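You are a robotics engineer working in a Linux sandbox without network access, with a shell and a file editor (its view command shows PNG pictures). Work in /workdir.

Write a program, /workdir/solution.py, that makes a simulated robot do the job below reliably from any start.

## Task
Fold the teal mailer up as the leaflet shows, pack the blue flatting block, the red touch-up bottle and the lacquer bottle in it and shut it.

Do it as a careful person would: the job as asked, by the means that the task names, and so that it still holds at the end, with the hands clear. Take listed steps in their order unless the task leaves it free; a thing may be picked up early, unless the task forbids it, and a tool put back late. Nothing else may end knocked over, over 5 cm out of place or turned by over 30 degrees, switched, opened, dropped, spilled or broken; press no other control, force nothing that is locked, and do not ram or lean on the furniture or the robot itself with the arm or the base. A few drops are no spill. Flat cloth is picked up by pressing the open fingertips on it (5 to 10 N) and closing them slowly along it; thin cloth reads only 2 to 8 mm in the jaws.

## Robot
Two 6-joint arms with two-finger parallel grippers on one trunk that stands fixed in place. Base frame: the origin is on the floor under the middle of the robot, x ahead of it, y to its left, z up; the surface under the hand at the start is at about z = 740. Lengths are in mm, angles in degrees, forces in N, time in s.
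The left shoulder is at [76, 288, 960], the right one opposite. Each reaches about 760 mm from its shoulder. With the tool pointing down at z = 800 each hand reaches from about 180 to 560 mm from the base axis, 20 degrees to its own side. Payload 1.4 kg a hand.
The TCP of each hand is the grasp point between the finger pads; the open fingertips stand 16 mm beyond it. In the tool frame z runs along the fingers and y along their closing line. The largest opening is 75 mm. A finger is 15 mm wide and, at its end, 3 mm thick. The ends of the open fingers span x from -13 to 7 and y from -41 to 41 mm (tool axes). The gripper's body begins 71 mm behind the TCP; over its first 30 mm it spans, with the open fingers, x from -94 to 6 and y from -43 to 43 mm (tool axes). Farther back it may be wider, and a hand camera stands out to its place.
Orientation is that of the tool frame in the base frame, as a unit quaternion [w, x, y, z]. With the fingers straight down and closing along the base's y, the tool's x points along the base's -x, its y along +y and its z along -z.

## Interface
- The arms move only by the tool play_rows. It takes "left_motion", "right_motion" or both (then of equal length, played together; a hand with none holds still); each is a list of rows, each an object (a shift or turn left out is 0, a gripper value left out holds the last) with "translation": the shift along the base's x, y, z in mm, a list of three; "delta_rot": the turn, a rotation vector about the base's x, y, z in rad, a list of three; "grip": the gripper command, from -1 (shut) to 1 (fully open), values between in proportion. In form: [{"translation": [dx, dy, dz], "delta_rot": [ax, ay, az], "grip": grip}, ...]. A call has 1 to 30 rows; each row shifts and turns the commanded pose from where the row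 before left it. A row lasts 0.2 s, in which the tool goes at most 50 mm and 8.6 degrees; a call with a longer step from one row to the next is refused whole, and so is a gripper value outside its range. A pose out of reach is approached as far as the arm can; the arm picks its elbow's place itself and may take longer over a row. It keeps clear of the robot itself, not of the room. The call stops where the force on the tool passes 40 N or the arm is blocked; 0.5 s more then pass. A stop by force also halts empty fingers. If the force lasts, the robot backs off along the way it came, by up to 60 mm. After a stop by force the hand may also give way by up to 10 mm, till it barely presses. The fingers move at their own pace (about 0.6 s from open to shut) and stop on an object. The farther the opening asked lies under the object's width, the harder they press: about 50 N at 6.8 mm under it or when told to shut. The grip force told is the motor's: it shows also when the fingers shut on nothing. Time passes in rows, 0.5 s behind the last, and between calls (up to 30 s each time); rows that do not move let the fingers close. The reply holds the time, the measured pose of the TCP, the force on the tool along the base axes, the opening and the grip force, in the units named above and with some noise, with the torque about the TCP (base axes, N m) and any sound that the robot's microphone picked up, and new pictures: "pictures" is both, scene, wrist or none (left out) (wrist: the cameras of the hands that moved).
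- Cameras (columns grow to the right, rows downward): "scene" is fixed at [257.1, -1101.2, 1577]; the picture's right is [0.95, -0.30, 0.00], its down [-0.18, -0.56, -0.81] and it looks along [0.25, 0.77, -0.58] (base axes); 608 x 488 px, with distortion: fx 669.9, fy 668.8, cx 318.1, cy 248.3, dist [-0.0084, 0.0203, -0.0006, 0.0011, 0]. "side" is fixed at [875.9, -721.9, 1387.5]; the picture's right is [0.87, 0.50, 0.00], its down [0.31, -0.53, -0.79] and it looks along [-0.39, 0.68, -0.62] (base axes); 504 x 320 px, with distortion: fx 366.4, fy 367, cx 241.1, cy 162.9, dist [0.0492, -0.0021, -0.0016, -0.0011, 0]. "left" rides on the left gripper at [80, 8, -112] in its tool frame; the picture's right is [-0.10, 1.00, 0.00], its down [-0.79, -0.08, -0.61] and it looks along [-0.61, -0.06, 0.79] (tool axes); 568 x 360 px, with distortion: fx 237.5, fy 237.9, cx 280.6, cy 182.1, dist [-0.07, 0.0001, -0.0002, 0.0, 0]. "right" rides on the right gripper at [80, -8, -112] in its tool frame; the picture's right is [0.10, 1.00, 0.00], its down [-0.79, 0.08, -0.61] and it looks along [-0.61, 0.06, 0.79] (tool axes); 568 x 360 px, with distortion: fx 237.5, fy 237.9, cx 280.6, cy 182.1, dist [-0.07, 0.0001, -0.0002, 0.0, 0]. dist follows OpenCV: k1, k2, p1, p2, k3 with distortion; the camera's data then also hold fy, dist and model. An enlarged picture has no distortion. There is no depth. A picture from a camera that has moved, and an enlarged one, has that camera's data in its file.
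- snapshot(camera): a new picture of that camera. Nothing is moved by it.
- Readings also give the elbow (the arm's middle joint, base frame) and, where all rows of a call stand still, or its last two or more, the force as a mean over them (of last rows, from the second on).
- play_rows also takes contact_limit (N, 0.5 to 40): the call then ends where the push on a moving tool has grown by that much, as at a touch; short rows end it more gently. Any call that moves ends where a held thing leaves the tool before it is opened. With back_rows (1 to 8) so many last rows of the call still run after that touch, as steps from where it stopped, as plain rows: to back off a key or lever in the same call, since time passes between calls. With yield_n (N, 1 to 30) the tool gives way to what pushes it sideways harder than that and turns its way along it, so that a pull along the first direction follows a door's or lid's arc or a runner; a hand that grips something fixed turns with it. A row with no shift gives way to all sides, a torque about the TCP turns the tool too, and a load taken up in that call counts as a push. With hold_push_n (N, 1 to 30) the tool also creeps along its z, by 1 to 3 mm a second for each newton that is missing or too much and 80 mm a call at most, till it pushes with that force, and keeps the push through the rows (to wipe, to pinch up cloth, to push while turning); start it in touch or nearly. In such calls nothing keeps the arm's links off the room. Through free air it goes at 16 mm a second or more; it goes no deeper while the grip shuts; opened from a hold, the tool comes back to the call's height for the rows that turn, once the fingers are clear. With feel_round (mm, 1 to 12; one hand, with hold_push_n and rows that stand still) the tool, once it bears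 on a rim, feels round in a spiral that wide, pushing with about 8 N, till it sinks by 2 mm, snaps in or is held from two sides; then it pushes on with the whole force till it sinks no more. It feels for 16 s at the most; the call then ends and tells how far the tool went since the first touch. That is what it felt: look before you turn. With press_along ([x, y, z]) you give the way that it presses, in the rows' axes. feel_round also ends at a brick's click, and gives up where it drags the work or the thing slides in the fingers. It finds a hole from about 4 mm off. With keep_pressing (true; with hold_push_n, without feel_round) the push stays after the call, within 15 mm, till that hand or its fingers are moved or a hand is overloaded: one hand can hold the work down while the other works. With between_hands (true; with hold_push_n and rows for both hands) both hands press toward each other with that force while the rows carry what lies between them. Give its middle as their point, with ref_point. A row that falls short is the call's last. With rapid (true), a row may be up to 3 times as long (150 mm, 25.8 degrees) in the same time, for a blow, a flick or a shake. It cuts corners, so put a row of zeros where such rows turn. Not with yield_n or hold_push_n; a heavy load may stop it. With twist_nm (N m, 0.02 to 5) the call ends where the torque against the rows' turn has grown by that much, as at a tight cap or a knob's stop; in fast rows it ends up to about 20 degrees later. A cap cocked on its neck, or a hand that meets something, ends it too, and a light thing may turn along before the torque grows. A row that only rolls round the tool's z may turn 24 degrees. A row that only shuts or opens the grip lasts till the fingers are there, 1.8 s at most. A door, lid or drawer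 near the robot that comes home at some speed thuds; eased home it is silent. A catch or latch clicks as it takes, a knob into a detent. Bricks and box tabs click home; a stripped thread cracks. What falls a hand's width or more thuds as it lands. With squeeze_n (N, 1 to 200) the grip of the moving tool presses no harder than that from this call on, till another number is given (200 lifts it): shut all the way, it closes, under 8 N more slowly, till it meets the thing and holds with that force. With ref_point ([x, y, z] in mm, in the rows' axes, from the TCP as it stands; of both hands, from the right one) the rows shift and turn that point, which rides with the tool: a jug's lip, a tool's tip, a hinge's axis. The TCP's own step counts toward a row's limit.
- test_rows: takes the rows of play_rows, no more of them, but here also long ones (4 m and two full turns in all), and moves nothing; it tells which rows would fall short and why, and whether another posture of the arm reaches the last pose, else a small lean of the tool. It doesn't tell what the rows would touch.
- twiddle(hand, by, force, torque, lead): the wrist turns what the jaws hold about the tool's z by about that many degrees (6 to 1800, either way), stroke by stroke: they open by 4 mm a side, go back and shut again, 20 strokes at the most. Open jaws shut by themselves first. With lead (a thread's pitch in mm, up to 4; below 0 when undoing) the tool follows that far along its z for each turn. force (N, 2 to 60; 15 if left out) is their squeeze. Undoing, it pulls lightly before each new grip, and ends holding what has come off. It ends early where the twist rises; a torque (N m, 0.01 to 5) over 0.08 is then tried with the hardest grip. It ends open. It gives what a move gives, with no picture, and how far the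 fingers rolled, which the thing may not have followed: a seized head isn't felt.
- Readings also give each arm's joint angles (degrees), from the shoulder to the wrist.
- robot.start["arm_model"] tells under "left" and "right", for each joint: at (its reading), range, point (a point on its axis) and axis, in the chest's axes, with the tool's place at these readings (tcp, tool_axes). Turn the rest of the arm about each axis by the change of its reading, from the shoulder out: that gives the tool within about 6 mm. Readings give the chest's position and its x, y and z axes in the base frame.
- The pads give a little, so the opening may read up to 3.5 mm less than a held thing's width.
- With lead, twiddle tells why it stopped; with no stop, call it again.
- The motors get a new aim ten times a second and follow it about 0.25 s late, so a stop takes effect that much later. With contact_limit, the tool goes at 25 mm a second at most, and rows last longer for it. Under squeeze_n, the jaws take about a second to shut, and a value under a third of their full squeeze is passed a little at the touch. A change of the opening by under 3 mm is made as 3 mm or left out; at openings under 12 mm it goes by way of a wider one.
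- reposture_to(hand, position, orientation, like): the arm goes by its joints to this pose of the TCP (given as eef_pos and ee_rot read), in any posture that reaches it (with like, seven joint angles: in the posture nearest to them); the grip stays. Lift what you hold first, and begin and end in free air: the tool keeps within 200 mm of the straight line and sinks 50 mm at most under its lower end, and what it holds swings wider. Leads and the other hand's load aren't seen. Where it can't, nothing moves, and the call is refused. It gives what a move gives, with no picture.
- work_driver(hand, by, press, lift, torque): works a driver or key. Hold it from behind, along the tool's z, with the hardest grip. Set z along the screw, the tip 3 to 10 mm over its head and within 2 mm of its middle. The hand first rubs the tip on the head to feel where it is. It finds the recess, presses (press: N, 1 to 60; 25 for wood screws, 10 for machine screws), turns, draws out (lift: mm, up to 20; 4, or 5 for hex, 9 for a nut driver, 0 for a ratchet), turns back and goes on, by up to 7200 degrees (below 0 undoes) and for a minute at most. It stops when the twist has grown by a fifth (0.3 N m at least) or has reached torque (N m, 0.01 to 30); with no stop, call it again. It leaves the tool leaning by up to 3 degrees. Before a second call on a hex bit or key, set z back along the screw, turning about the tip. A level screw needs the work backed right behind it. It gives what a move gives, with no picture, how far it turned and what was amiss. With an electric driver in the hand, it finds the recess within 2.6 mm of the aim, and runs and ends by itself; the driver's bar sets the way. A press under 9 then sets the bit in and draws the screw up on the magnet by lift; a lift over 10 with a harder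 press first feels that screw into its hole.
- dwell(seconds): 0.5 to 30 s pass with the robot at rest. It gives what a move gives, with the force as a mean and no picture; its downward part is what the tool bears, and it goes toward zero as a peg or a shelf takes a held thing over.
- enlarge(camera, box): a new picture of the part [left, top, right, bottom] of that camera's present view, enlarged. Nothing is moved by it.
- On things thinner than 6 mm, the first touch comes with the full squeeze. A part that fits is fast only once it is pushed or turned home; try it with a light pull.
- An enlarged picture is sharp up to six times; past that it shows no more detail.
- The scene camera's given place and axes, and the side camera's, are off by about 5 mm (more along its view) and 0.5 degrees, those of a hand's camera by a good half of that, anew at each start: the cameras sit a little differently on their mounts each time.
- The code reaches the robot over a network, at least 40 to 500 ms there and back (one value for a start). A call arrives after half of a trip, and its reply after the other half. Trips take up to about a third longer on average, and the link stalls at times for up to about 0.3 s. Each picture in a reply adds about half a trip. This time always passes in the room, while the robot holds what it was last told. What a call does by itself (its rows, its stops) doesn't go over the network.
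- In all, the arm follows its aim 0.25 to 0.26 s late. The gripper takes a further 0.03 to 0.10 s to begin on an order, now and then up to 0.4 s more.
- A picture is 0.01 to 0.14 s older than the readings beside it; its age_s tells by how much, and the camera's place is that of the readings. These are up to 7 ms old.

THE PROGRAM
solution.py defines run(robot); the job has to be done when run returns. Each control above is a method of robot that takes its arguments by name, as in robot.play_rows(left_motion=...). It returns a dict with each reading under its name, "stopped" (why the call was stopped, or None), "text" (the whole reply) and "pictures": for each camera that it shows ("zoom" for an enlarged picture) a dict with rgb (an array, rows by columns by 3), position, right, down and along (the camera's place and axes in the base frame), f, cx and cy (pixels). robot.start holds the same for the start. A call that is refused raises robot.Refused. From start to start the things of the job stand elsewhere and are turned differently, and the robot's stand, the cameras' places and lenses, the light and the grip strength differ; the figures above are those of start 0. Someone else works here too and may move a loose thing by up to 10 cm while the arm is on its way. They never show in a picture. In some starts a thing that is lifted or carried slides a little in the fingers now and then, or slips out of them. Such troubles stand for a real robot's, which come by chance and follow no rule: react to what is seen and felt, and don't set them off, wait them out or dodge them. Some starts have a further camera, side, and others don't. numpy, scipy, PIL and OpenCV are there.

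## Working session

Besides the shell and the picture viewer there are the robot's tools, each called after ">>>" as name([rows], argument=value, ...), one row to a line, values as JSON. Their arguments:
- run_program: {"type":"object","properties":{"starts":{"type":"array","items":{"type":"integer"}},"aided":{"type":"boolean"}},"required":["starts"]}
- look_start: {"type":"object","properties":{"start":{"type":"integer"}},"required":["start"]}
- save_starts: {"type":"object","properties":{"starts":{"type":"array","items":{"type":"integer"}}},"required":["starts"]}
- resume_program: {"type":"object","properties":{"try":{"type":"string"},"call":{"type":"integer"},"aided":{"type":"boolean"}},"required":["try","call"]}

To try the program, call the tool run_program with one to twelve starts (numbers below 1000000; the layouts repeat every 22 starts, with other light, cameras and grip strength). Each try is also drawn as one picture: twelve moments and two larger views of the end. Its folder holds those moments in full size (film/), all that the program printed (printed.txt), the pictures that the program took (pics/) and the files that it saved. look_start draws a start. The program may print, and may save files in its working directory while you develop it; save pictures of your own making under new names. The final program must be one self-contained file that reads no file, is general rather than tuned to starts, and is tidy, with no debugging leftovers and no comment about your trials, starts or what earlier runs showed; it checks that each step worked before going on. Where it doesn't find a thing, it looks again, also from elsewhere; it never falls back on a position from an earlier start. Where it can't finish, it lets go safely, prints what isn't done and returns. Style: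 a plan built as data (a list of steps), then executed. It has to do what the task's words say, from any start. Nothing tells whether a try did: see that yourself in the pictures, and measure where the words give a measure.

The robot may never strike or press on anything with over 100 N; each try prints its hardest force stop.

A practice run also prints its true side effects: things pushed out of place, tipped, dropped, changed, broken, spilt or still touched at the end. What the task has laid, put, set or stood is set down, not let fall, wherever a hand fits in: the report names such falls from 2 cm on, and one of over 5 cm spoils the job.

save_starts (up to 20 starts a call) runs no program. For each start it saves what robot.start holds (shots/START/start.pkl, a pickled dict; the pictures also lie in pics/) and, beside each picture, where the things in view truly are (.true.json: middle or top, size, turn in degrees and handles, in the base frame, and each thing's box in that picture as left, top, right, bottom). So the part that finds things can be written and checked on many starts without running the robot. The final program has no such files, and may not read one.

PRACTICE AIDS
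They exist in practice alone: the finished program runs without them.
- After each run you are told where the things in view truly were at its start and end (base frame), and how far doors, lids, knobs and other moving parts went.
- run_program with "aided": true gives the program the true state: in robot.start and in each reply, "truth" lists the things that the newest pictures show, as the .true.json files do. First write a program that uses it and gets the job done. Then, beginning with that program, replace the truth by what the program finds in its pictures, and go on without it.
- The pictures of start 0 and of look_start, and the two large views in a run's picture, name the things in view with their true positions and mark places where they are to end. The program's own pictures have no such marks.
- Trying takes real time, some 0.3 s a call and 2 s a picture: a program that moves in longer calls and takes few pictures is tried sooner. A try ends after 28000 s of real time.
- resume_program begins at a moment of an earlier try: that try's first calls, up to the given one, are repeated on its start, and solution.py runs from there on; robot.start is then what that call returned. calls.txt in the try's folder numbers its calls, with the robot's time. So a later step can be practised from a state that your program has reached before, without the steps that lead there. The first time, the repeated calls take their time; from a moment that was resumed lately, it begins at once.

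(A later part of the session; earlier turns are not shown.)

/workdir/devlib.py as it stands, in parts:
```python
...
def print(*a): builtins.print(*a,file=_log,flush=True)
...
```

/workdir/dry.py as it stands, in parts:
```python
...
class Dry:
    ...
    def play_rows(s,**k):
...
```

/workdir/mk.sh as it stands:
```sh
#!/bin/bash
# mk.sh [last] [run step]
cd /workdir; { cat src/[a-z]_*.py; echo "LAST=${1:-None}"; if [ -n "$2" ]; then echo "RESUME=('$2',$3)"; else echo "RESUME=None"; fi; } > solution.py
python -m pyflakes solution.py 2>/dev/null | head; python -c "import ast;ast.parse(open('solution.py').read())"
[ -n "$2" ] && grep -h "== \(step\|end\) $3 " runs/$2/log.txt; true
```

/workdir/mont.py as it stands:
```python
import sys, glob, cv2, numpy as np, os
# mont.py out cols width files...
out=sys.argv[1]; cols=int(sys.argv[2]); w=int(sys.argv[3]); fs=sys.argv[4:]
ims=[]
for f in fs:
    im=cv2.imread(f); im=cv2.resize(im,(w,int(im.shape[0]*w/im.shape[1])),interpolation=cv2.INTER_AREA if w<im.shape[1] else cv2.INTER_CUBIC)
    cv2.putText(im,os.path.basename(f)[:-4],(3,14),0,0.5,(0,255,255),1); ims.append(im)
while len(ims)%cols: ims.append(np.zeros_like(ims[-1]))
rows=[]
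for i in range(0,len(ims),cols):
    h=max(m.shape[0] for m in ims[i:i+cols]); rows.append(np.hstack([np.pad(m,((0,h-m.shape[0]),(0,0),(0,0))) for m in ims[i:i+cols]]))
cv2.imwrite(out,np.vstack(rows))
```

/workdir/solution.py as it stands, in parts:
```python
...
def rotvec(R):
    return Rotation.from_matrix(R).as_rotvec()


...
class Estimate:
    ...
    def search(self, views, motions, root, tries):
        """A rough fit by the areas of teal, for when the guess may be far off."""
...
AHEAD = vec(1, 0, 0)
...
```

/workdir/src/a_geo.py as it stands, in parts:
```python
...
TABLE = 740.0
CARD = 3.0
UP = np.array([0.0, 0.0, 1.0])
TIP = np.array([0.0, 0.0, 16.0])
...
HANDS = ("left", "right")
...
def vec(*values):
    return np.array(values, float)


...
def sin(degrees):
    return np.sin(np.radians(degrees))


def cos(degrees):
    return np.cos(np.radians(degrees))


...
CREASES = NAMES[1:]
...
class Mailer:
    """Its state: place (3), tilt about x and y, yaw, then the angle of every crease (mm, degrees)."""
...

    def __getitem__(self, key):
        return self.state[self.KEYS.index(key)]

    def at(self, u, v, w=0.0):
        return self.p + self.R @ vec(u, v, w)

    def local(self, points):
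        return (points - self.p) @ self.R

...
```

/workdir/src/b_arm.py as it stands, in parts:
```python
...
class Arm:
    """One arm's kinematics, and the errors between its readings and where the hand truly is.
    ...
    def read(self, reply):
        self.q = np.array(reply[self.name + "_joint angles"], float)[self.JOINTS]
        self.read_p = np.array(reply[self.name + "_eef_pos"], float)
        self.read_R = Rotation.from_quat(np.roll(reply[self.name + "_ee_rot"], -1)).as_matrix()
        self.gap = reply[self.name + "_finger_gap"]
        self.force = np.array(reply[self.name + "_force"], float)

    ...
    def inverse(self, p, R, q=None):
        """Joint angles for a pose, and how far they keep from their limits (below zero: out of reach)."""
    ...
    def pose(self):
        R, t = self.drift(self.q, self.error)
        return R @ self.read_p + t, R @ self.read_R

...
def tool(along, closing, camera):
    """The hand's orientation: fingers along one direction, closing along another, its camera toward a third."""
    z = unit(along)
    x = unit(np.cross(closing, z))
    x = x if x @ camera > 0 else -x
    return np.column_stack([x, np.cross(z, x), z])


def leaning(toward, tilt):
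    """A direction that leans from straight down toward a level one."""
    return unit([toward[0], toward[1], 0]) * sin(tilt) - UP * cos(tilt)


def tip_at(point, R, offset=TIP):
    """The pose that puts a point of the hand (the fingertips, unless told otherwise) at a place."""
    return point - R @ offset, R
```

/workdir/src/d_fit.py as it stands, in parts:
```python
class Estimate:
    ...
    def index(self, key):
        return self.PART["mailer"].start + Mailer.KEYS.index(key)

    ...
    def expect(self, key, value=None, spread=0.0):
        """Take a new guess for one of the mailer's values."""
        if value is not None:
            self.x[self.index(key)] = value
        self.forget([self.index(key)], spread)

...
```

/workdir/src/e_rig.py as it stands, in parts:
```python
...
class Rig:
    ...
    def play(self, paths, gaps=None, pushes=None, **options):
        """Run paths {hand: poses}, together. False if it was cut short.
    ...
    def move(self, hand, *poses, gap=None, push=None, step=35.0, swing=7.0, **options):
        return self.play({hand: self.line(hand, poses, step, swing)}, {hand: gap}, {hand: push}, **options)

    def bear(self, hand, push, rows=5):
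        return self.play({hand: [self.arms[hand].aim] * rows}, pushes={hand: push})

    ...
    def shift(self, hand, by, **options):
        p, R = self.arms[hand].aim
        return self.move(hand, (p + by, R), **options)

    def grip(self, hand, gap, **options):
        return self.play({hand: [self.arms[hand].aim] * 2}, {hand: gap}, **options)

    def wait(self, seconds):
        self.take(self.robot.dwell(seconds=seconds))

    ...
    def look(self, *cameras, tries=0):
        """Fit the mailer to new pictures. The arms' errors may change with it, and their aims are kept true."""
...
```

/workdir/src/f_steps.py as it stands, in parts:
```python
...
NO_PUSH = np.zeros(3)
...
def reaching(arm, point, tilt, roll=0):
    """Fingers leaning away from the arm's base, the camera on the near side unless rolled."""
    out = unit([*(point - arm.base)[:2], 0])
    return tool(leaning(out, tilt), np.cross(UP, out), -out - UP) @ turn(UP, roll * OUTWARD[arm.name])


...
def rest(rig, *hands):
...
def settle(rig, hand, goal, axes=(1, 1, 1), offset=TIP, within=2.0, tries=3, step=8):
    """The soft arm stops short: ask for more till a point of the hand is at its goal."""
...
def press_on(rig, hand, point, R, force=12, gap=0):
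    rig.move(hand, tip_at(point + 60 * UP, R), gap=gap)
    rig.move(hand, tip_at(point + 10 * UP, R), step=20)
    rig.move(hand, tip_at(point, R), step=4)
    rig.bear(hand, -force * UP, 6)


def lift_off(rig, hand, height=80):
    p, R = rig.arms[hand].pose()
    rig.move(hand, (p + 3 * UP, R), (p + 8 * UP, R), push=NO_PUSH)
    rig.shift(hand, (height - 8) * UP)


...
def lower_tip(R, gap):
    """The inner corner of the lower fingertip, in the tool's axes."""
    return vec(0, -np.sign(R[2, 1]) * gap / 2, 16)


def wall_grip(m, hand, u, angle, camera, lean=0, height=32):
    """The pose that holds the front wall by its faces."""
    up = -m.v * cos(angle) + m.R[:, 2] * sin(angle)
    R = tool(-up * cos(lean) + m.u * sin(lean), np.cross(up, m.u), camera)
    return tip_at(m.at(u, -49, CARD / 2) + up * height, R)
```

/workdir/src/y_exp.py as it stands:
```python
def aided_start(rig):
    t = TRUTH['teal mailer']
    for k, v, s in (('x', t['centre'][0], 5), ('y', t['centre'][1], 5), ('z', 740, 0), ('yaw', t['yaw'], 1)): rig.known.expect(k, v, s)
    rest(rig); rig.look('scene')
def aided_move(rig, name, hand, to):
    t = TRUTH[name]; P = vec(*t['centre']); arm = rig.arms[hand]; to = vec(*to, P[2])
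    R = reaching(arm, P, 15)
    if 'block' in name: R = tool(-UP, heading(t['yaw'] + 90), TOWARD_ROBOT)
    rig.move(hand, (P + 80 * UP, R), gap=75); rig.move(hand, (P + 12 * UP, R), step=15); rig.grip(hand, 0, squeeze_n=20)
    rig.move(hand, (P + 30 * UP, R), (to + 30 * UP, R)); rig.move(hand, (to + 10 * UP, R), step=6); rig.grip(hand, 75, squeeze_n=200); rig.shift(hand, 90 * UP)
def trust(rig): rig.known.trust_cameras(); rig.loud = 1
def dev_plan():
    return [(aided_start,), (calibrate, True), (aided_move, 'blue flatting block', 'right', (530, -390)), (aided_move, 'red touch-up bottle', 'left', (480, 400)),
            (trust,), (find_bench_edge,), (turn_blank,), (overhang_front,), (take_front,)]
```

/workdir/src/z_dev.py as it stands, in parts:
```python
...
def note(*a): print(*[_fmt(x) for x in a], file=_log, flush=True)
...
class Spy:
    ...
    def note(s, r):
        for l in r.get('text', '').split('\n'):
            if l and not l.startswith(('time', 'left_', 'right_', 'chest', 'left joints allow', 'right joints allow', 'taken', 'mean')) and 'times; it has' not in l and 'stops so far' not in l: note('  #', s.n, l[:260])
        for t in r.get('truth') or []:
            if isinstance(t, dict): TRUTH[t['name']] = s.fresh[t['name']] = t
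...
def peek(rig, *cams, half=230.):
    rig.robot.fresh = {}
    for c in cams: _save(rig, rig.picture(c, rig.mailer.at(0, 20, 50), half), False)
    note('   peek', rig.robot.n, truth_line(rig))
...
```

View /workdir/tmp/m.jpg

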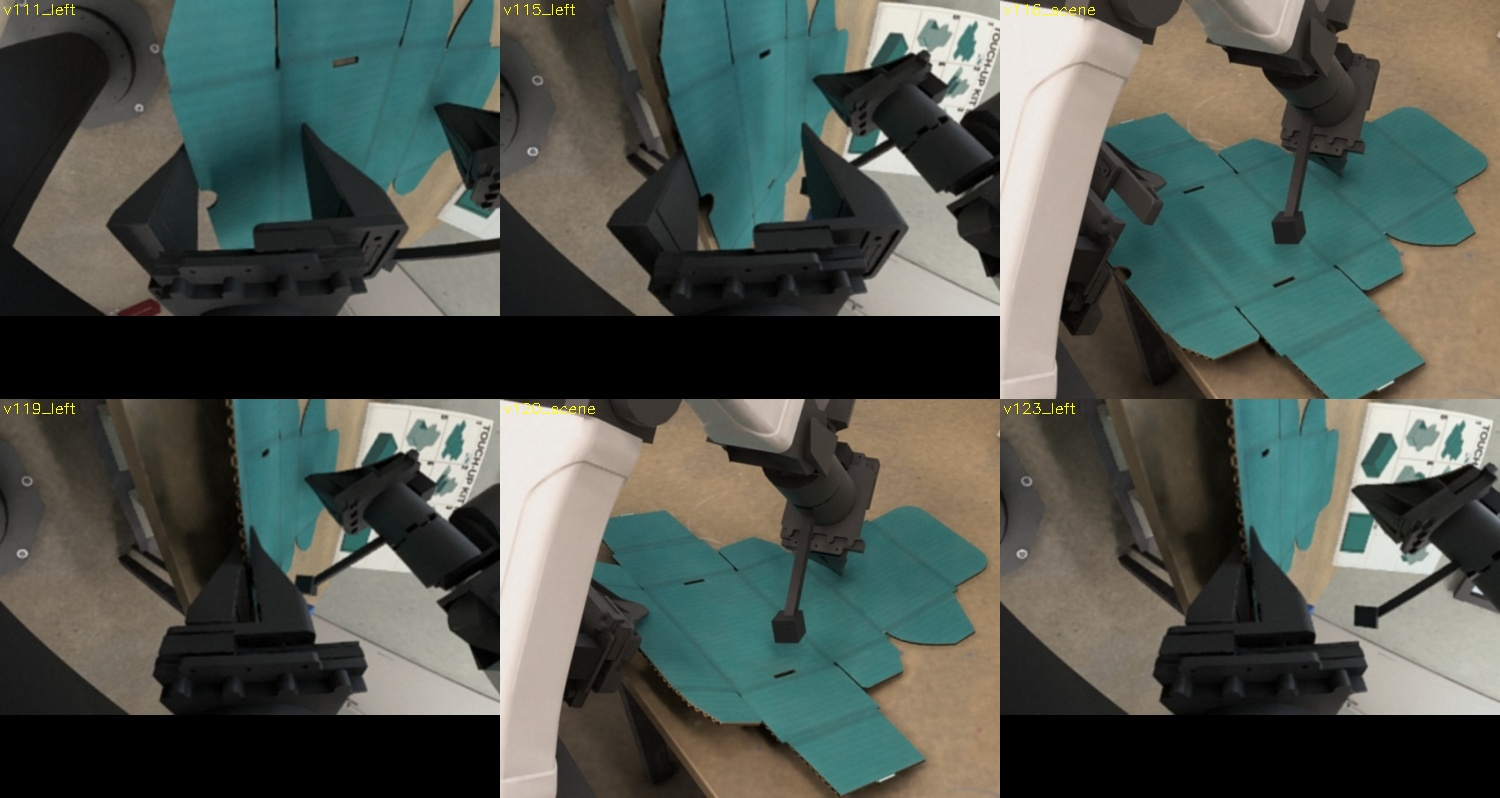

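```bash
cd /workdir
cat > off.py <<'E'
import glob, pickle
exec(''.join(open(f).read() for f in sorted(glob.glob('/workdir/src/[a-x]_*.py'))))
np.set_printoptions(precision=1, suppress=True, linewidth=200, legacy='1.25')
START = pickle.load(open('/workdir/shots/8/start.pkl', 'rb'))
ARMS = {h: Arm(h, START) for h in HANDS}
def blank(x, y, yaw, **k):
    s = np.zeros(len(Mailer.KEYS)); s[[0, 1, 2, 5]] = x, y, TABLE, yaw
    for key, v in k.items(): s[Mailer.KEYS.index(key.replace('_', ' '))] = v
    return Mailer(s)
def margin(hand, poses):
    q, worst, qs = None, 999, []
    for p, R in poses:
        q, mg = ARMS[hand].inverse(p, R, q); worst = min(worst, mg); qs.append(q)
    return worst, np.array(qs)
E
cat > tmp/t.py <<'E'
exec(open('/workdir/off.py').read())
a=ARMS['left']; print(a.limits.T, a.points, a.tcp)
for cx,cy in ((350,0),(400,0),(450,0),(400,60),(450,60),(450,120)):
    out=[]
    for yaw in (-90,-75,-60,-45,-30,-15,0):
        m=blank(cx,cy,yaw)
        w,qs=margin('left',[wall_grip(m,'left',-38,t,-m.u,height=20) for t in (60,90,115,140)])
        out.append('%d:%d'%(yaw,w))
    print(cx,cy,'top',out)
    for lean in (30,45):
      for cam in (1,-1):
        out=[]
        for yaw in (-120,-105,-90,-75,-60):
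            m=blank(cx,cy,yaw)
            w,qs=margin('left',[wall_grip(m,'left',-38,t,-m.u*cam,lean,height=35) for t in (60,90,115,140)])
            out.append('%d:%d'%(yaw,w))
        print('     lean',lean,'cam out' if cam>0 else 'cam in',out)
E
python tmp/t.py
```

```text
[[-148.  -88.    2.  -88.    2. -118.]
 [ 173.  118.  175.   88.  178.  118.]] [[  60.   299.9  919.1]
 [  79.   293.7  960. ]
 [ 149.1  271.  1213.5]
 [ 388.3  193.7 1193. ]
 [ 426.2  181.4 1119.2]
 [ 388.7  193.3 1083.8]] [345.  192.4 952.7]
350 0 top ['-90:-90', '-75:-11', '-60:9', '-45:27', '-30:10', '-15:-90', '0:-98']
     lean 30 cam out ['-120:-90', '-105:-90', '-90:4', '-75:30', '-60:31']
     lean 30 cam in ['-120:-90', '-105:-6', '-90:-6', '-75:-29', '-60:-53']
     lean 45 cam out ['-120:-90', '-105:-9', '-90:12', '-75:16', '-60:26']
     lean 45 cam in ['-120:-24', '-105:3', '-90:-2', '-75:-28', '-60:-60']
400 0 top ['-90:-90', '-75:-90', '-60:-90', '-45:17', '-30:2', '-15:-90', '0:-90']
     lean 30 cam out ['-120:-90', '-105:-90', '-90:-90', '-75:16', '-60:31']
     lean 30 cam in ['-120:-90', '-105:-90', '-90:0', '-75:-22', '-60:-44']
     lean 45 cam out ['-120:-90', '-105:-90', '-90:4', '-75:23', '-60:27']
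     lean 45 cam in ['-120:-90', '-105:-14', '-90:1', '-75:-23', '-60:-56']
450 0 top ['-90:-90', '-75:-90', '-60:-90', '-45:-90', '-30:-90', '-15:-90', '0:-90']
     lean 30 cam out ['-120:-90', '-105:-90', '-90:-90', '-75:-90', '-60:31']
     lean 30 cam in ['-120:-90', '-105:-90', '-90:-90', '-75:-17', '-60:-39']
     lean 45 cam out ['-120:-90', '-105:-90', '-90:-90', '-75:25', '-60:26']
     lean 45 cam in ['-120:-90', '-105:-90', '-90:1', '-75:-19', '-60:-51']
400 60 top ['-90:-90', '-75:-90', '-60:-4', '-45:16', '-30:23', '-15:5', '0:-90']
     lean 30 cam out ['-120:-90', '-105:-90', '-90:-15', '-75:11', '-60:32']
     lean 30 cam in ['-120:-90', '-105:-26', '-90:0', '-75:-12', '-60:-36']
     lean 45 cam out ['-120:-90', '-105:-90', '-90:0', '-75:12', '-60:18']
     lean 45 cam in ['-120:-90', '-105:-14', '-90:10', '-75:-10', '-60:-37']
450 60 top ['-90:-90', '-75:-90', '-60:-90', '-45:-5', '-30:17', '-15:-90', '0:-90']
     lean 30 cam out ['-120:-90', '-105:-90', '-90:-90', '-75:-9', '-60:27']
     lean 30 cam in ['-120:-90', '-105:-90', '-90:-22', '-75:-7', '-60:-30']
     lean 45 cam out ['-120:-90', '-105:-90', '-90:-90', '-75:18', '-60:25']
     lean 45 cam in ['-120:-90', '-105:-90', '-90:-4', '-75:-7', '-60:-34']
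450 120 top ['-90:-90', '-75:-90', '-60:-90', '-45:-3', '-30:20', '-15:14', '0:-90']
     lean 30 cam out ['-120:-90', '-105:-90', '-90:-90', '-75:-12', '-60:17']
     lean 30 cam in ['-120:-90', '-105:-90', '-90:-23', '-75:2', '-60:-19']
     lean 45 cam out ['-120:-90', '-105:-90', '-90:-90', '-75:6', '-60:17']
     lean 45 cam in ['-120:-90', '-105:-90', '-90:-10', '-75:6', '-60:-19']
```

```bash
cd /workdir
cat > tmp/t.py <<'E'
exec(open('/workdir/off.py').read())
def swing(m,u,h,phi,om):
    d=lambda t:-m.v*cos(t)+UP*sin(t)
    return tip_at(m.at(u,49,1.5)+98*d(phi)+h*d(om), tool(-d(om),np.cross(d(om),m.u),-m.u))
for cx,cy,yaw in ((305,0,-90),(305,50,-90),(305,100,-90),(315,0,-75),(315,50,-75),(330,0,-60),(330,50,-60)):
    m=blank(cx,cy,yaw); out=[]
    for top in (100,110,120,130,140):
        w,qs=margin('left',[swing(m,-50,22,phi,min(phi+15,top*phi/140 if phi>100 else 90)) for phi in (25,60,90,115,140)])
        out.append('%d:%d'%(top,w))
    o2=[]
    for uu,vv in ((55,165),(40,190)):
      for tilt in (25,38):
        R=tool(leaning(-m.u,tilt),m.v,-m.u); o2.append(int(margin('right',[tip_at(m.at(uu,vv,3),R)])[0]))
        R=tool(leaning(-m.u,tilt),m.v,m.u); o2.append(int(margin('right',[tip_at(m.at(uu,vv,3),R)])[0]))
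    print(cx,cy,yaw,out,'holder',o2)
E
python tmp/t.py
```

```text
305 0 -90 ['100:2', '110:-90', '120:-90', '130:-90', '140:-90'] holder [8, 53, 11, 53, 8, 47, 9, 53]
305 50 -90 ['100:11', '110:-15', '120:-90', '130:-90', '140:-90'] holder [2, 51, 3, 55, 1, 43, 2, 55]
305 100 -90 ['100:16', '110:-2', '120:-90', '130:-90', '140:-90'] holder [-3, 46, -3, 56, -3, 36, -3, 54]
315 0 -75 ['100:11', '110:-9', '120:-90', '130:-90', '140:-90'] holder [21, 36, 24, 41, 19, 25, 22, 34]
315 50 -75 ['100:16', '110:0', '120:-90', '130:-90', '140:-90'] holder [15, 29, 17, 40, 14, -90, 16, 22]
330 0 -60 ['100:18', '110:7', '120:-9', '130:-90', '140:-90'] holder [-90, -90, -90, -90, -90, -90, -90, -90]
330 50 -60 ['100:21', '110:10', '120:-4', '130:-90', '140:-90'] holder [-90, -90, -90, -90, -90, -90, -90, -90]
```

```bash
cd /workdir; python - <<'E'
s=open('src/f_steps.py').read()
s=s[:s.index('def wall_grip')]
open('src/f_steps.py','w').write(s)
s=open('src/a_geo.py').read()
s=s.replace('''    def __getitem__(self, key):''','''    @classmethod
    def lying(cls, x, y, yaw):
        return cls([x, y, TABLE, 0, 0, yaw] + [0] * len(CREASES))

    def __getitem__(self, key):''')
open('src/a_geo.py','w').write(s)
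E
cat > src/g_walls.py <<'E'
PINCH_U = -52


def take_front(rig):
    """Hook the overhanging front wall with a finger, raise it and pinch it, while the other hand holds the lid down."""
    m, arm = rig.mailer, rig.arms["left"]

    def finger(point, tilt):
        R = tool(leaning(m.v, tilt), m.v, -m.u)
        return tip_at(point, R, lower_tip(R, 75))

    def hook(height, tilt):
        return finger(m.at(PINCH_U, -114 + height ** 2 / 260, height) + 19 * leaning(m.v, tilt), tilt)

    rest(rig, "right")
    rig.move("left", finger(m.at(PINCH_U, -122, 70), 10), gap=75)
    point = m.at(PINCH_U / 2, 135, CARD)
    press_on(rig, "right", point, reaching(rig.arms["right"], point, 35))
    rig.move("left", finger(m.at(PINCH_U, -122, 12), 10), step=15)
    settle(rig, "left", m.at(PINCH_U, -121, 12), (1, 1, 0), lower_tip(arm.aim[1], 75))
    rig.shift("left", -20 * UP, step=4)
    rig.move("left", hook(-2, 21), step=4, swing=3)
    rig.bear("left", 3.5 * m.v)
    rig.move("left", hook(10, 24), hook(22, 32), step=4, swing=3)
    rig.move("left", hook(34, 42), hook(44, 48), step=4, swing=3, push=1.5 * m.v)
    rig.play({"left": [arm.aim] * 6}, {"left": 0}, {"left": NO_PUSH})
    lift_off(rig, "right")
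    tip, along = arm.tip(), arm.pose()[1][:, 2]
    to_hinge = m.at(m.local(tip)[0], 114, CARD / 2) - tip
    rig.pinch = to_hinge @ along - np.sqrt(162.5 ** 2 - to_hinge @ to_hinge + (to_hinge @ along) ** 2)
    note("pinch", arm.gap, rig.pinch, m.local(tip))
    peek(rig, "right")


def front_grip(m, height, floor, wall):
    """The pose that holds the front wall, with the floor raised about the back crease. Both angles from the bench."""
    up_floor, up_wall = (-m.v * cos(angle) + UP * sin(angle) for angle in (floor, wall))
    tip = m.at(PINCH_U, 49, CARD / 2) + 98 * up_floor + height * up_wall
    return tip_at(tip, tool(-up_wall, np.cross(up_wall, m.u), -m.u))


def fold_back(rig):
    """Crease the back wall: it stays on the bench while the floor is swung over it by the front wall."""
    m, h = Mailer.lying(312, 45, -85), rig.pinch
    p, R = front_grip(m, h, 18, 42)
    rig.move("left", (p + vec(0, 0, 12), R), step=20)
    press_on(rig, "right", m.at(55, 170, CARD), tool(leaning(-m.u, 35), m.v, -m.u), 14)
    peek(rig, "right")
    for floor, wall in ((35, 45), (60, 65), (90, 82), (115, 92), (141, 100)):
        along = -m.v * cos(floor) + UP * sin(floor)
        rig.move("left", front_grip(m, h, floor, wall), step=9, swing=5, push=2.5 * np.cross(along, m.u) - 2.5 * along)
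        note(floor, m.local(rig.arms["left"].tip()), m.local(rig.arms["left"].aim[0] + rig.arms["left"].aim[1] @ TIP), rig.arms["left"].force, m.local(rig.arms["right"].tip()))
        peek(rig, "right", "scene")
    rig.wait(25)
    rig.move("left", front_grip(m, h, 115, 95), front_grip(m, h, 85, 85), step=12, push=NO_PUSH)
    lift_off(rig, "right", 30)
    rig.shift("right", 130 * m.u + 100 * UP)
    peek(rig, "right")
    m = Mailer.lying(max(385, rig.edge + 58), 0, -90)
    rig.move("left", front_grip(m, h, 45, 50), front_grip(m, h, 20, 45), front_grip(m, h, 0, 50), front_grip(m, h, 0, 95), step=15)
    peek(rig, "right")
    rig.move("left", front_grip(m, h, 0, 52), step=15)
    rig.grip("left", 24)
    rig.shift("left", -70 * rig.arms["left"].aim[1][:, 2], step=15)
    peek(rig, "left", "scene")
    for key, value, spread in (("x", m["x"], 8), ("y", m["y"], 8), ("yaw", -90, 3), ("front", 45, 8), ("back", 82, 6)):
        rig.known.expect(key, value, spread)
    rig.known.expect("lid", 0, 4)
    rig.look("left", "right", "scene", tries=40)


E
sed -i 's/(take_front,)/(take_front,), (fold_back,)/' src/y_exp.py; ./mk.sh 10 033_start8 8
```

```text
== step 8 raise_front [] call 100
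```

>>> resume_program(try="033_start8", call=100, aided=true)

```text
start 8: the program ran to its end; ended at 241 s after 53 calls; force stops 0; side effects: none; picture: runs/040_start8/film.png
truly, at the start (base frame, mm): teal mailer middle [442.0, 18.0, 741.0], turned 162.0 degrees; blue flatting block middle [456.0, -307.0, 750.0], turned -114.0 degrees; teal mailer inside top [440.0, 15.0, 743.0], turned 162.0 degrees; red touch-up bottle middle [403.0, 218.0, 760.0], turned 129.0 degrees; lacquer bottle middle [560.0, 326.0, 760.0], turned -149.0 degrees; teal mailer right lid wing middle [298.0, -103.0, 741.0], turned to 0.0 degrees (shut 90.0, open 0.0); teal mailer right back ear middle [318.0, -25.0, 741.0], turned to 0.0 degrees (shut 90.0, open 0.0); teal mailer right front ear middle [368.0, 127.0, 741.0], turned to -0.0 degrees (shut 90.0, open 0.0); teal mailer lid middle [391.0, -135.0, 741.0], turned to -0.0 degrees (shut 90.0, open 0.0); teal mailer back wall middle [416.0, -59.0, 741.0], turned to -0.0 degrees (shut 90.0, open 0.0); teal mailer tuck flap middle [367.0, -207.0, 741.0], turned to -0.0 degrees (shut 90.0, open 0.0); teal mailer right wall top middle [295.0, 67.0, 741.0], turned to -0.0 degrees (shut 90.0, open 0.0); teal mailer right outer wall middle [329.0, 56.0, 741.0], turned to -0.0 degrees (shut 90.0, open 0.0); teal mailer right inner wall middle [262.0, 78.0, 741.0], turned to -0.0 degrees (shut 90.0, open 0.0); teal mailer front wall middle [467.0, 95.0, 741.0], turned to 0.0 degrees (shut 90.0, open 0.0); teal mailer left lid wing middle [484.0, -165.0, 741.0], turned to 0.0 degrees (shut 90.0, open 0.0)
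truly, at the end (base frame, mm): teal mailer middle [402.0, 0.0, 741.0], turned -86.0 degrees; blue flatting block middle [541.0, -392.0, 750.0], turned -115.0 degrees; teal mailer inside top [406.0, 0.0, 743.0], turned -86.0 degrees; red touch-up bottle middle [478.0, 411.0, 760.0], turned 129.0 degrees; lacquer bottle middle [560.0, 326.0, 760.0], turned -149.0 degrees; teal mailer right lid wing middle [508.0, -91.0, 842.0], turned to 0.5 degrees (shut 90.0, open 0.0); teal mailer left front ear middle [323.0, 98.0, 763.0], turned to 0.0 degrees (shut 90.0, open 0.0); teal mailer front wall middle [330.0, -5.0, 764.0], turned to 44.7 degrees (shut 90.0, open 0.0); teal mailer right back ear middle [473.0, -99.0, 769.0], turned to 0.6 degrees (shut 90.0, open 0.0); teal mailer lid middle [501.0, 7.0, 842.0], turned to 2.4 degrees (shut 90.0, open 0.0); teal mailer tuck flap middle [533.0, 9.0, 911.0], turned to 0.4 degrees (shut 90.0, open 0.0); teal mailer left outer wall middle [393.0, 118.0, 742.0], turned to 0.1 degrees (shut 90.0, open 0.0); teal mailer right outer wall middle [411.0, -118.0, 742.0], turned to 0.5 degrees (shut 90.0, open 0.0); teal mailer right wall top middle [413.0, -154.0, 742.0], turned to 0.0 degrees (shut 90.0, open 0.0); teal mailer back wall middle [466.0, 5.0, 770.0], turned to 62.3 degrees (shut 90.0, open 0.0); teal mailer left wall top middle [391.0, 154.0, 742.0], turned to -0.0 degrees (shut 90.0, open 0.0)
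truly, parts that move: teal mailer right lid wing turns from 90 (shut) to 0 (open) degrees: 0 at the start, -11.8 to 0.5 on the way, 0.5 at the end; teal mailer right back ear turns from 90 (shut) to 0 (open) degrees: 0 at the start, 0 to 0.6 on the way, 0.6 at the end; teal mailer right front ear turns from 90 (shut) to 0 (open) degrees: -0 at the start, -0 to 0.1 on the way, 0.1 at the end; teal mailer lid turns from 90 (shut) to 0 (open) degrees: -0 at the start, -0 to 17 on the way, 2.4 at the end; teal mailer back wall turns from 90 (shut) to 0 (open) degrees: -0 at the start, -0 to 124.6 on the way, 62.3 at the end; teal mailer tuck flap turns from 90 (shut) to 0 (open) degrees: -0 at the start, -0 to 0.4 on the way, 0.4 at the end; teal mailer right wall top turns from 90 (shut) to 0 (open) degrees: -0 at the start, -0 to -0 on the way, 0 at the end; teal mailer right outer wall turns from 90 (shut) to 0 (open) degrees: -0 at the start, -1 to 0.5 on the way, 0.5 at the end
```

```bash
cd /workdir; ./lg
```

```text
--- 040_start8
== step 8 take_front [] call 100
pinch 2.1 27.9 [-54.7 -64.2 61. ]
peek 116 [349.0, -33.0, 765.0] y-89.0 t17 back=9 front=23 lid=8
== step 9 fold_back [] call 116
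# 117 left hand out of reach, approached as far as the arm can: row 1 (row 1: the arm would meet the robot's body; short by 4.0 mm and 0.0 degrees)
peek 122 [343.0, -21.0, 766.0] y-88.0 t18 back=9 front=23 lid=8
35 [-18.1 -43.7 85.8] [-52. -51. 77.4] [ 6.2 -4.9 -3.5] [ 49.2 156.4 2.9]
peek 125 [336.0, -1.0, 785.0] y-92.0 t26 back=9 front=17 LW=2 lid=17
60 [-24.6 -13.4 116.5] [-52. -11.8 111.7] [-4.6 -6. 2. ] [ 47.7 155.5 3.1]
peek 128 [344.0, 6.0, 799.0] y-94.0 t45 back=29 front=20 LW=3 lid=16 RW=-7
90 [-18.8 39.5 129.4] [-52. 45.1 127.1] [-4.2 -7.4 1.9] [ 47.2 155.5 3.6]
peek 131 [365.0, 7.0, 798.0] y-94.0 t77 back=74 front=5 LBE=3 LW=3 lid=4 RW=-12
115 [ -9.2 87.7 127.9] [-52. 91.4 118.2] [-4.8 -7.1 8.1] [ 46.9 155.7 3.7]
peek 134 [388.0, 5.0, 797.0] y-94.0 t105 back=101 front=-14 LBE=3 LW=3 lid=3 RW=-8
141 [ -2.6 121.2 109.3] [-52. 130. 90.7] [-4. -7.2 8.4] [ 46.7 156.2 3.7]
peek 137 [404.0, 3.0, 787.0] y-94.0 t125 back=124 front=-27 LBE=3 LW=3 LO=-6 RW=-8
peek 143 [371.0, 21.0, 791.0] y-86.0 t88 back=88 front=-4
peek 145 [410.0, -4.0, 744.0] y-88.0 t2 back=62 front=92 lid=2
peek 150 [402.0, 0.0, 741.0] y-86.0 t0 back=62 front=45 lid=2
look 153 [0.63 0.51 0.18] [390.2 -5.3 740. -0. -0. -86.7] front=45 back=64 | true [402.0, 0.0, 741.0] y-86.0 t0 back=62 front=45 lid=2
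== end 10 call 153
```

```bash
cd /workdir; cp solution.py tmp/sol_keep.py; ./mk.sh >/dev/null; cat >> solution.py <<'E'
import re
def run(robot):
    arm = Arm('left', robot.start)
    for grip in (1, -1):
        robot.play_rows(left_motion=[{'grip': grip}] * 4)
        for y in (0, 100):
          for tilt in (20, 35, 48, 60):
            out = []
            for z in (740, 765, 790, 815, 840):
                R = tool(leaning(AHEAD, tilt), AHEAD, vec(0, 1, 0)); p = tip_at(vec(330, y, z), R)[0]
                rows = [{'translation': (p - arm.read_p).tolist(), 'delta_rot': rotvec(R @ arm.read_R.T).tolist()}] + [{'translation': [-8, 0, 0]}] * 26
                t = robot.test_rows(left_motion=rows)['text']
                if not out and tilt == 48 and y == 0: note(t[:500])
                k = re.search(r'row (\d+)[^;]*?robot', t); out.append(330 - 8 * (int(k.group(1)) - 2) if k else 0)
            note(grip, y, tilt, out)
E
```

```text
(no output)
```

>>> run_program(starts=[18])

```text
start 18: the program ran to its end; ended at 11 s after 82 calls; force stops 0; side effects: none; picture: runs/041_start18/film.png
truly, at the start (base frame, mm): teal mailer middle [379.0, -161.0, 741.0], turned 139.0 degrees; blue flatting block middle [389.0, -446.0, 750.0], turned 158.0 degrees; teal mailer inside top [376.0, -164.0, 743.0], turned 139.0 degrees; red touch-up bottle middle [518.0, 69.0, 760.0], turned -77.0 degrees; lacquer bottle middle [452.0, 140.0, 760.0], turned 104.0 degrees; teal mailer back wall middle [326.0, -223.0, 741.0], turned to -0.0 degrees (shut 90.0, open 0.0); teal mailer lid middle [274.0, -283.0, 741.0], turned to -0.0 degrees (shut 90.0, open 0.0); teal mailer left lid wing middle [349.0, -347.0, 741.0], turned to 0.0 degrees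 (shut 90.0, open 0.0); teal mailer left back ear middle [406.0, -289.0, 741.0], turned to 0.0 degrees (shut 90.0, open 0.0); teal mailer right lid wing middle [200.0, -219.0, 741.0], turned to 0.0 degrees (shut 90.0, open 0.0); teal mailer right back ear middle [248.0, -154.0, 741.0], turned to 0.0 degrees (shut 90.0, open 0.0); teal mailer tuck flap middle [224.0, -341.0, 741.0], turned to -0.0 degrees (shut 90.0, open 0.0); teal mailer left outer wall middle [469.0, -238.0, 741.0], turned to -0.0 degrees (shut 90.0, open 0.0); teal mailer right outer wall middle [289.0, -84.0, 741.0], turned to -0.0 degrees (shut 90.0, open 0.0); teal mailer left wall top middle [496.0, -261.0, 741.0], turned to -0.0 degrees (shut 90.0, open 0.0); teal mailer right wall top middle [262.0, -60.0, 741.0], turned to -0.0 degrees (shut 90.0, open 0.0)
truly, at the end (base frame, mm): teal mailer middle [379.0, -161.0, 741.0], turned 139.0 degrees; blue flatting block middle [389.0, -446.0, 750.0], turned 158.0 degrees; teal mailer inside top [376.0, -164.0, 743.0], turned 139.0 degrees; red touch-up bottle middle [518.0, 69.0, 760.0], turned -77.0 degrees; lacquer bottle middle [452.0, 140.0, 760.0], turned 104.0 degrees; teal mailer back wall middle [326.0, -223.0, 741.0], turned to -0.0 degrees (shut 90.0, open 0.0); teal mailer lid middle [274.0, -283.0, 741.0], turned to -0.0 degrees (shut 90.0, open 0.0); teal mailer left lid wing middle [349.0, -347.0, 741.0], turned to 0.0 degrees (shut 90.0, open 0.0); teal mailer left back ear middle [406.0, -289.0, 741.0], turned to 0.0 degrees (shut 90.0, open 0.0); teal mailer right lid wing middle [200.0, -219.0, 741.0], turned to 0.0 degrees (shut 90.0, open 0.0); teal mailer right back ear middle [248.0, -154.0, 741.0], turned to 0.0 degrees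 (shut 90.0, open 0.0); teal mailer tuck flap middle [224.0, -341.0, 741.0], turned to -0.0 degrees (shut 90.0, open 0.0); teal mailer left outer wall middle [469.0, -238.0, 741.0], turned to -0.0 degrees (shut 90.0, open 0.0); teal mailer right outer wall middle [289.0, -84.0, 741.0], turned to -0.0 degrees (shut 90.0, open 0.0); teal mailer left wall top middle [496.0, -261.0, 741.0], turned to -0.0 degrees (shut 90.0, open 0.0); teal mailer right wall top middle [262.0, -60.0, 741.0], turned to -0.0 degrees (shut 90.0, open 0.0)
truly, parts that move: teal mailer back wall turns from 90 (shut) to 0 (open) degrees: -0 at the start, -0 to -0 on the way, -0 at the end; teal mailer lid turns from 90 (shut) to 0 (open) degrees: -0 at the start, -0 to -0 on the way, -0 at the end; teal mailer left lid wing turns from 90 (shut) to 0 (open) degrees: 0 at the start, 0 to 0 on the way, 0 at the end; teal mailer left back ear turns from 90 (shut) to 0 (open) degrees: 0 at the start, 0 to 0 on the way, 0 at the end; teal mailer right lid wing turns from 90 (shut) to 0 (open) degrees: 0 at the start, 0 to 0 on the way, 0 at the end; teal mailer right back ear turns from 90 (shut) to 0 (open) degrees: 0 at the start, 0 to 0 on the way, 0 at the end; teal mailer tuck flap turns from 90 (shut) to 0 (open) degrees: -0 at the start, -0 to -0 on the way, -0 at the end; teal mailer left outer wall turns from 90 (shut) to 0 (open) degrees: -0 at the start, -0 to -0 on the way, -0 at the end
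```

```bash
cd /workdir; W=500 ./lg
```

```text
--- 041_start18
1 0 20 [250 250 250 250 226]
1 0 35 [282 266 266 266 250]
left hand would fall short: row 1, 2, 3, 4, 5, 6, 7, 8, 9, 10, 11, 12, 13, 14, 15, 16, 17, 18, 19, 20, 21, 22, 23, 24, 25, 26, 27 (row 1: the arm would meet the robot's body; short by 6.0 mm and 1.0 degrees; no clear posture reaches the last pose from here)
1 0 48 [338 306 282 274 274]
1 0 60 [338 338 338 298 274]
1 100 20 [250 250 250 250 226]
1 100 35 [282 266 266 266 250]
1 100 48 [338 314 282 274 274]
1 100 60 [338 338 338 298 274]
-1 0 20 [242 242 234 202 178]
-1 0 35 [282 266 258 226 186]
left hand would fall short: row 1, 2, 3, 4, 5, 6, 7, 8, 9, 10, 11, 12, 13, 14, 15, 16, 17, 18, 19, 20, 21, 22, 23, 24, 25, 26, 27 (row 1: the arm would meet the robot's body; short by 6.0 mm and 1.0 degrees; no clear posture reaches the last pose from here)
-1 0 48 [338 306 282 266 202]
-1 0 60 [338 338 338 298 274]
-1 100 20 [242 242 234 202 178]
-1 100 35 [282 266 258 226 186]
-1 100 48 [338 314 282 266 202]
-1 100 60 [338 338 338 298 274]
```

```bash
cd /workdir; ls -d runs/031*; cut -c1-220 runs/031*/log.txt | head -30; grep -n "test_rows" -B14 -A8 $(ls -d runs/031*|head -1)/solution.py | tail -40; python mont.py tmp/m.jpg 3 608 shots/17/pics/*scene.png shots/18/pics/*scene.png shots/19/pics/*scene.png shots/40/pics/*scene.png shots/41/pics/*scene.png shots/5/pics/*scene.png
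```

```text
runs/031_start19
== step 0 probe [] call 0
# 1 left hand out of reach, approached as far as the arm can: row 8 (row 8: the arm would meet the other arm; short by 13.0 mm and 7.0 degrees)
40 1 0 140 left hand would fall short: row 1 (row 1: the arm would meet | left hand would fall short: row 1 (row 1: the arm would meet the other arm; short by 179.0 mm and 0.0 degrees; no clear posture reaches the last p
# 2 left hand out of reach, approached as far as the arm can: row 1 (row 1: the arm would meet the other arm; short by 11.0 mm and 6.0 degrees)
40 1 8 140 left hand would fall short: row 1 (row 1: the arm would meet | left hand would fall short: row 1 (row 1: the arm would meet the other arm; short by 178.0 mm and 0.0 degrees; no clear posture reaches the last p
# 3 left hand out of reach, approached as far as the arm can: row 1 (row 1: the arm would meet the other arm; short by 11.0 mm and 6.0 degrees)
40 1 16 140 left hand would fall short: row 1 (row 1: the arm would meet | left hand would fall short: row 1 (row 1: the arm would meet the other arm; short by 176.0 mm and 0.0 degrees; no clear posture reaches the last 
# 4 left hand out of reach, approached as far as the arm can: row 1 (row 1: the arm would meet the other arm; short by 8.0 mm and 6.0 degrees)
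40 1 30 140 left hand would fall short: row 1 (row 1: the arm would meet | left hand would fall short: row 1 (row 1: the arm would meet the other arm; short by 173.0 mm and 0.0 degrees; no clear posture reaches the last 
# 5 left hand out of reach, approached as far as the arm can: row 20 (row 20: joint 6 at its end (1 is at the shoulder); short by 4.0 mm and 6.0 degrees)
40 -1 0 140 left hand would fall short: row 1 (row 1: joint 6 at its end | left hand would fall short: row 1 (row 1: joint 6 at its end (1 is at the shoulder); short by 204.0 mm and 0.0 degrees; no clear posture reaches 
# 6 left hand out of reach, approached as far as the arm can: row 1 (row 1: joint 6 at its end (1 is at the shoulder); short by 6.0 mm and 5.0 degrees)
40 -1 8 140 left hand would fall short: row 1 (row 1: joint 6 at its end | left hand would fall short: row 1 (row 1: joint 6 at its end (1 is at the shoulder); short by 203.0 mm and 0.0 degrees; no clear posture reaches 
# 7 left hand out of reach, approached as far as the arm can: row 1 (row 1: joint 6 at its end (1 is at the shoulder); short by 5.0 mm and 5.0 degrees)
40 -1 16 140 left hand would fall short: row 1 (row 1: joint 6 at its end | left hand would fall short: row 1 (row 1: joint 6 at its end (1 is at the shoulder); short by 202.0 mm and 0.0 degrees; no clear posture reaches
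# 8 left hand out of reach, approached as far as the arm can: row 1 (row 1: joint 6 at its end (1 is at the shoulder); short by 3.0 mm and 5.0 degrees)
40 -1 30 140 left hand would fall short: row 1 (row 1: joint 6 at its end | left hand would fall short: row 1 (row 1: joint 6 at its end (1 is at the shoulder); short by 205.0 mm and 0.0 degrees; no clear posture reaches
140 1 0 150 every row is in reach | left hand would fall short: row 1 (row 1: the arm would meet the robot's body; short by 14.0 mm and 0.0 degrees; no clear posture reaches the last pose from here; it does with the tool
140 1 8 160 every row is in reach | left hand would fall short: row 1 (row 1: the arm would meet the robot's body; short by 15.0 mm and 0.0 degrees; no clear posture reaches the last pose from here; it does with the tool
140 1 16 180 every row is in reach | left hand would fall short: row 1 (row 1: the arm would meet the robot's body; short by 3.0 mm and 0.0 degrees; no clear posture reaches the last pose from here; it does with the tool
140 1 30 190 every row is in reach | left hand would fall short: row 1 (row 1: the arm would meet the robot's body; short by 12.0 mm and 0.0 degrees; no clear posture reaches the last pose from here; it does with the too
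140 -1 0 140 left hand would fall short: row 1 (row 1: joint 6 at its end | left hand would fall short: row 1 (row 1: joint 6 at its end (1 is at the shoulder); short by 196.0 mm and 1.0 degrees; no clear posture reaches
140 -1 8 140 left hand would fall short: row 1 (row 1: joint 6 at its end | left hand would fall short: row 1 (row 1: joint 6 at its end (1 is at the shoulder); short by 219.0 mm and 1.0 degrees; no clear posture reaches
# 15 left hand out of reach, approached as far as the arm can: row 2 (row 2: joint 6 at its end (1 is at the shoulder); short by 4.0 mm and 4.0 degrees)
140 -1 16 140 left hand would fall short: row 1 (row 1: joint 6 at its end | left hand would fall short: row 1 (row 1: joint 6 at its end (1 is at the shoulder); short by 242.0 mm and 0.0 degrees; no clear posture reache
140 -1 30 140 left hand would fall short: row 1 (row 1: joint 6 at its end | left hand would fall short: row 1 (row 1: joint 6 at its end (1 is at the shoulder); short by 197.0 mm and 0.0 degrees; no clear posture reache
== end 1 call 16
860-def trust(rig): rig.known.trust_cameras(); rig.loud = 1
861-def dev_plan():
862-    return [(aided_start,), (calibrate, True), (aided_move, 'blue flatting block', 'right', (530, -390)), (aided_move, 'red touch-up bottle', 'left', (480, 400)),
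863-            (trust,), (slide, vec(420, 20, 740), 180), (raise_front,), (raise_back,)]
864-def probe(rig):
865-    for hand, y in (("left", 40), ("left", 140)):
866-      arm = rig.arms[hand]
867-      for cam in (1, -1):
868-        for tilt in (0, 8, 16, 30):
869-            R = tool(leaning(vec(1, 0, 0), tilt), vec(1, 0, 0), vec(0, cam, 0))
870-            rig.move(hand, tip_at(vec(330, y, 860), R, vec(0, -np.sign(R[0, 1]) * 37.5, 16)))
871-            out = []
872-            for x in range(250, 130, -10):
873-                p, R = tip_at(vec(x, y, 730), R, vec(0, -np.sign(R[0, 1]) * 37.5, 16))
874:                r = rig.robot.r.test_rows(**{hand + "_motion": [{"translation": (p - arm.command[0]).tolist()}]})
875-                out.append(r['text'])
876-                if len(out) > 1 and out[-1][:40] != out[0][:40]: break
877-            note(y, cam, tilt, x, out[0][:60], '|', out[-1][:200])
878-def dev_plan(): return [(probe,)]
879-# ---------------------------------------------------------------- DEV ONLY
880-import os, pickle, traceback
881-np.set_printoptions(precision=1, suppress=True, linewidth=220, legacy='1.25')
882-_log = open('log.txt', 'w'); TRUTH = {}
```

View /workdir/tmp/m.jpg

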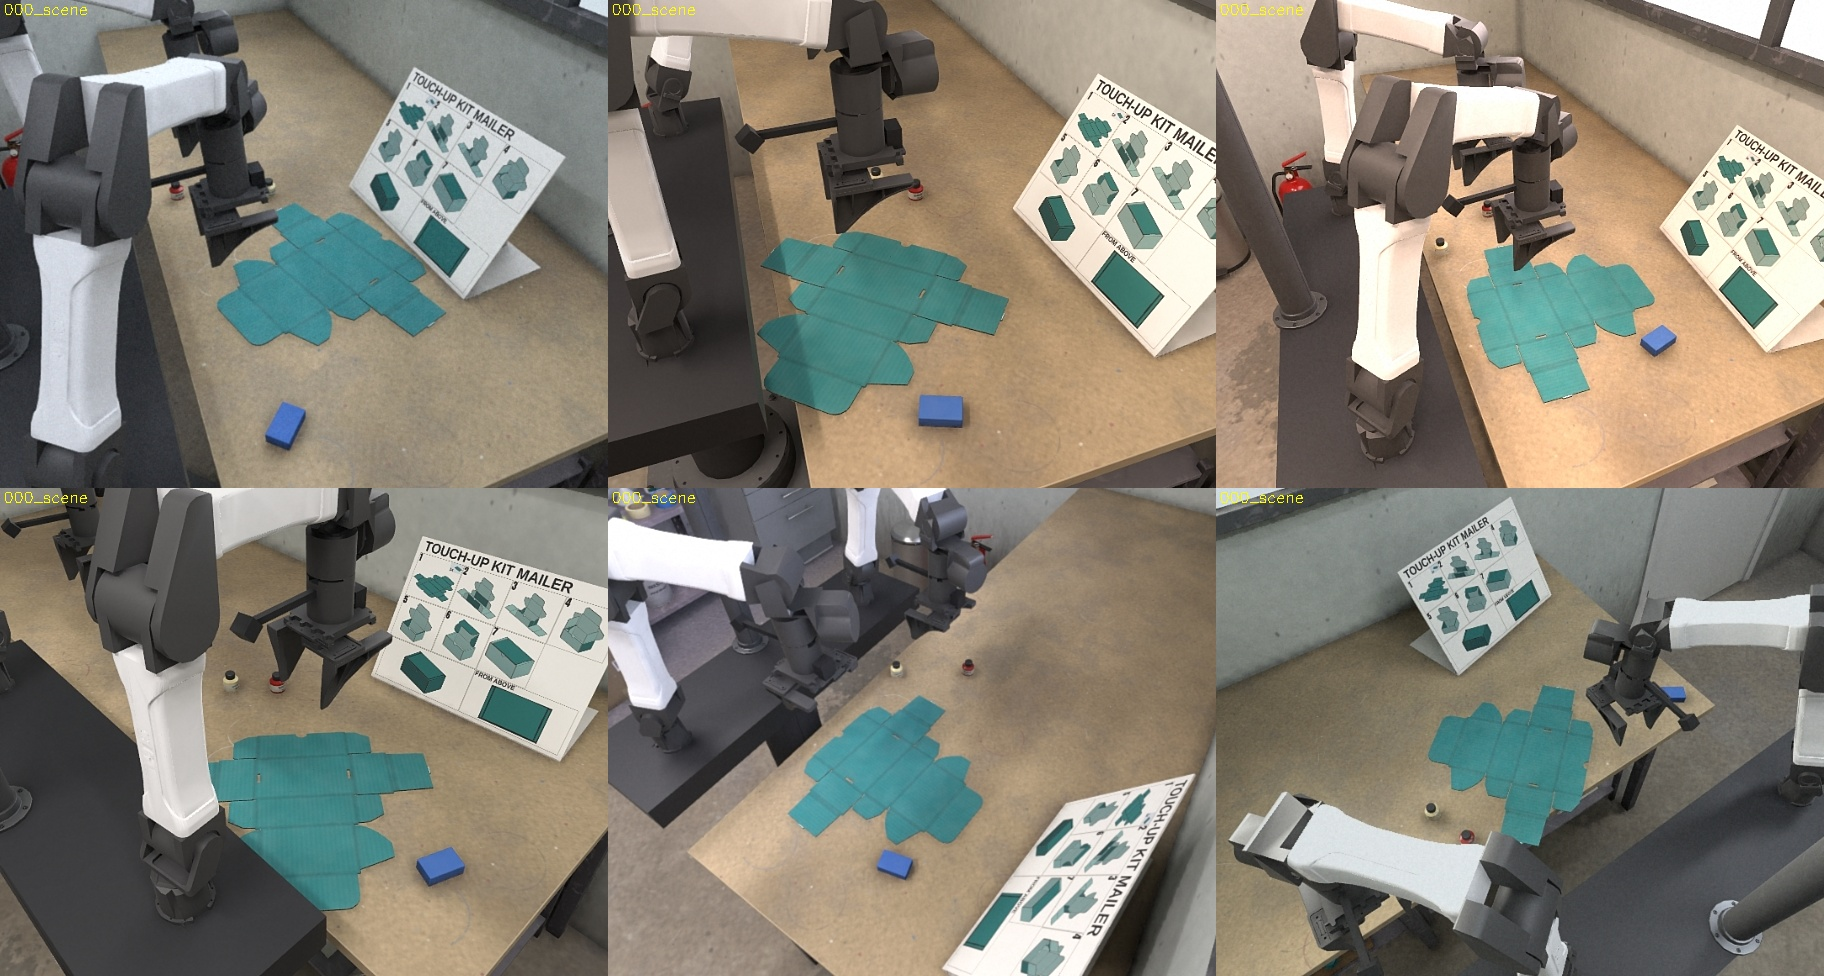

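```bash
cd /workdir; python - <<'E'
import pickle,glob,numpy as np
for s in sorted(int(d.split('/')[1]) for d in glob.glob('shots/*')):
    st=pickle.load(open(f'shots/{s}/start.pkl','rb')); print(s, st['chest position'], st['arm_model']['left']['point'][0], 'side' in st['pictures'], end=' | ' if s%2==0 else '\n')
E
```

```text
0 [-0.0, 0.0, 959.9] [60.0, 300.0, -40.9] True | 1 [0.0, -0.0, 960.0] [60.0, 300.0, -40.9] True
2 [-0.0, -0.0, 960.1] [60.0, 300.0, -40.9] True | 3 [-0.0, 0.1, 960.1] [60.0, 300.0, -40.9] True
4 [0.1, 0.1, 960.1] [60.0, 300.0, -40.9] True | 5 [0.0, 0.0, 959.9] [60.0, 300.0, -40.9] True
6 [-0.2, -0.1, 960.0] [60.0, 300.0, -40.9] True | 7 [0.1, -0.0, 959.9] [60.0, 300.0, -40.9] True
8 [0.0, -0.1, 960.0] [60.0, 300.0, -40.9] True | 9 [-0.2, -0.0, 959.8] [60.0, 300.0, -40.9] True
10 [0.0, -0.0, 960.1] [60.0, 300.0, -40.9] True | 11 [0.0, -0.1, 960.1] [60.0, 300.0, -40.9] True
12 [0.0, -0.1, 960.1] [60.0, 300.0, -40.9] True | 13 [-0.1, -0.0, 960.0] [60.0, 300.0, -40.9] True
14 [-0.0, -0.0, 960.0] [60.0, 300.0, -40.9] True | 15 [0.0, 0.0, 959.9] [60.0, 300.0, -40.9] True
16 [0.0, -0.0, 960.1] [60.0, 300.0, -40.9] True | 17 [-0.0, -0.0, 959.9] [60.0, 300.0, -40.9] True
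18 [0.1, 0.1, 959.7] [60.0, 300.0, -40.9] True | 19 [0.2, -0.0, 960.2] [60.0, 300.0, -40.9] True
20 [0.0, 0.2, 960.1] [60.0, 300.0, -40.9] True | 21 [-0.0, 0.1, 960.1] [60.0, 300.0, -40.9] True
22 [-0.1, -0.1, 960.1] [60.0, 300.0, -40.9] True | 40 [0.1, 0.2, 959.8] [60.0, 300.0, -40.9] True | 41 [0.0, 0.1, 960.1] [60.0, 300.0, -40.9] True
44 [-0.1, -0.1, 959.8] [60.0, 300.0, -40.9] True | 63 [-0.0, -0.2, 960.0] [60.0, 300.0, -40.9] True
85 [-0.1, -0.1, 960.1] [60.0, 300.0, -40.9] True
```

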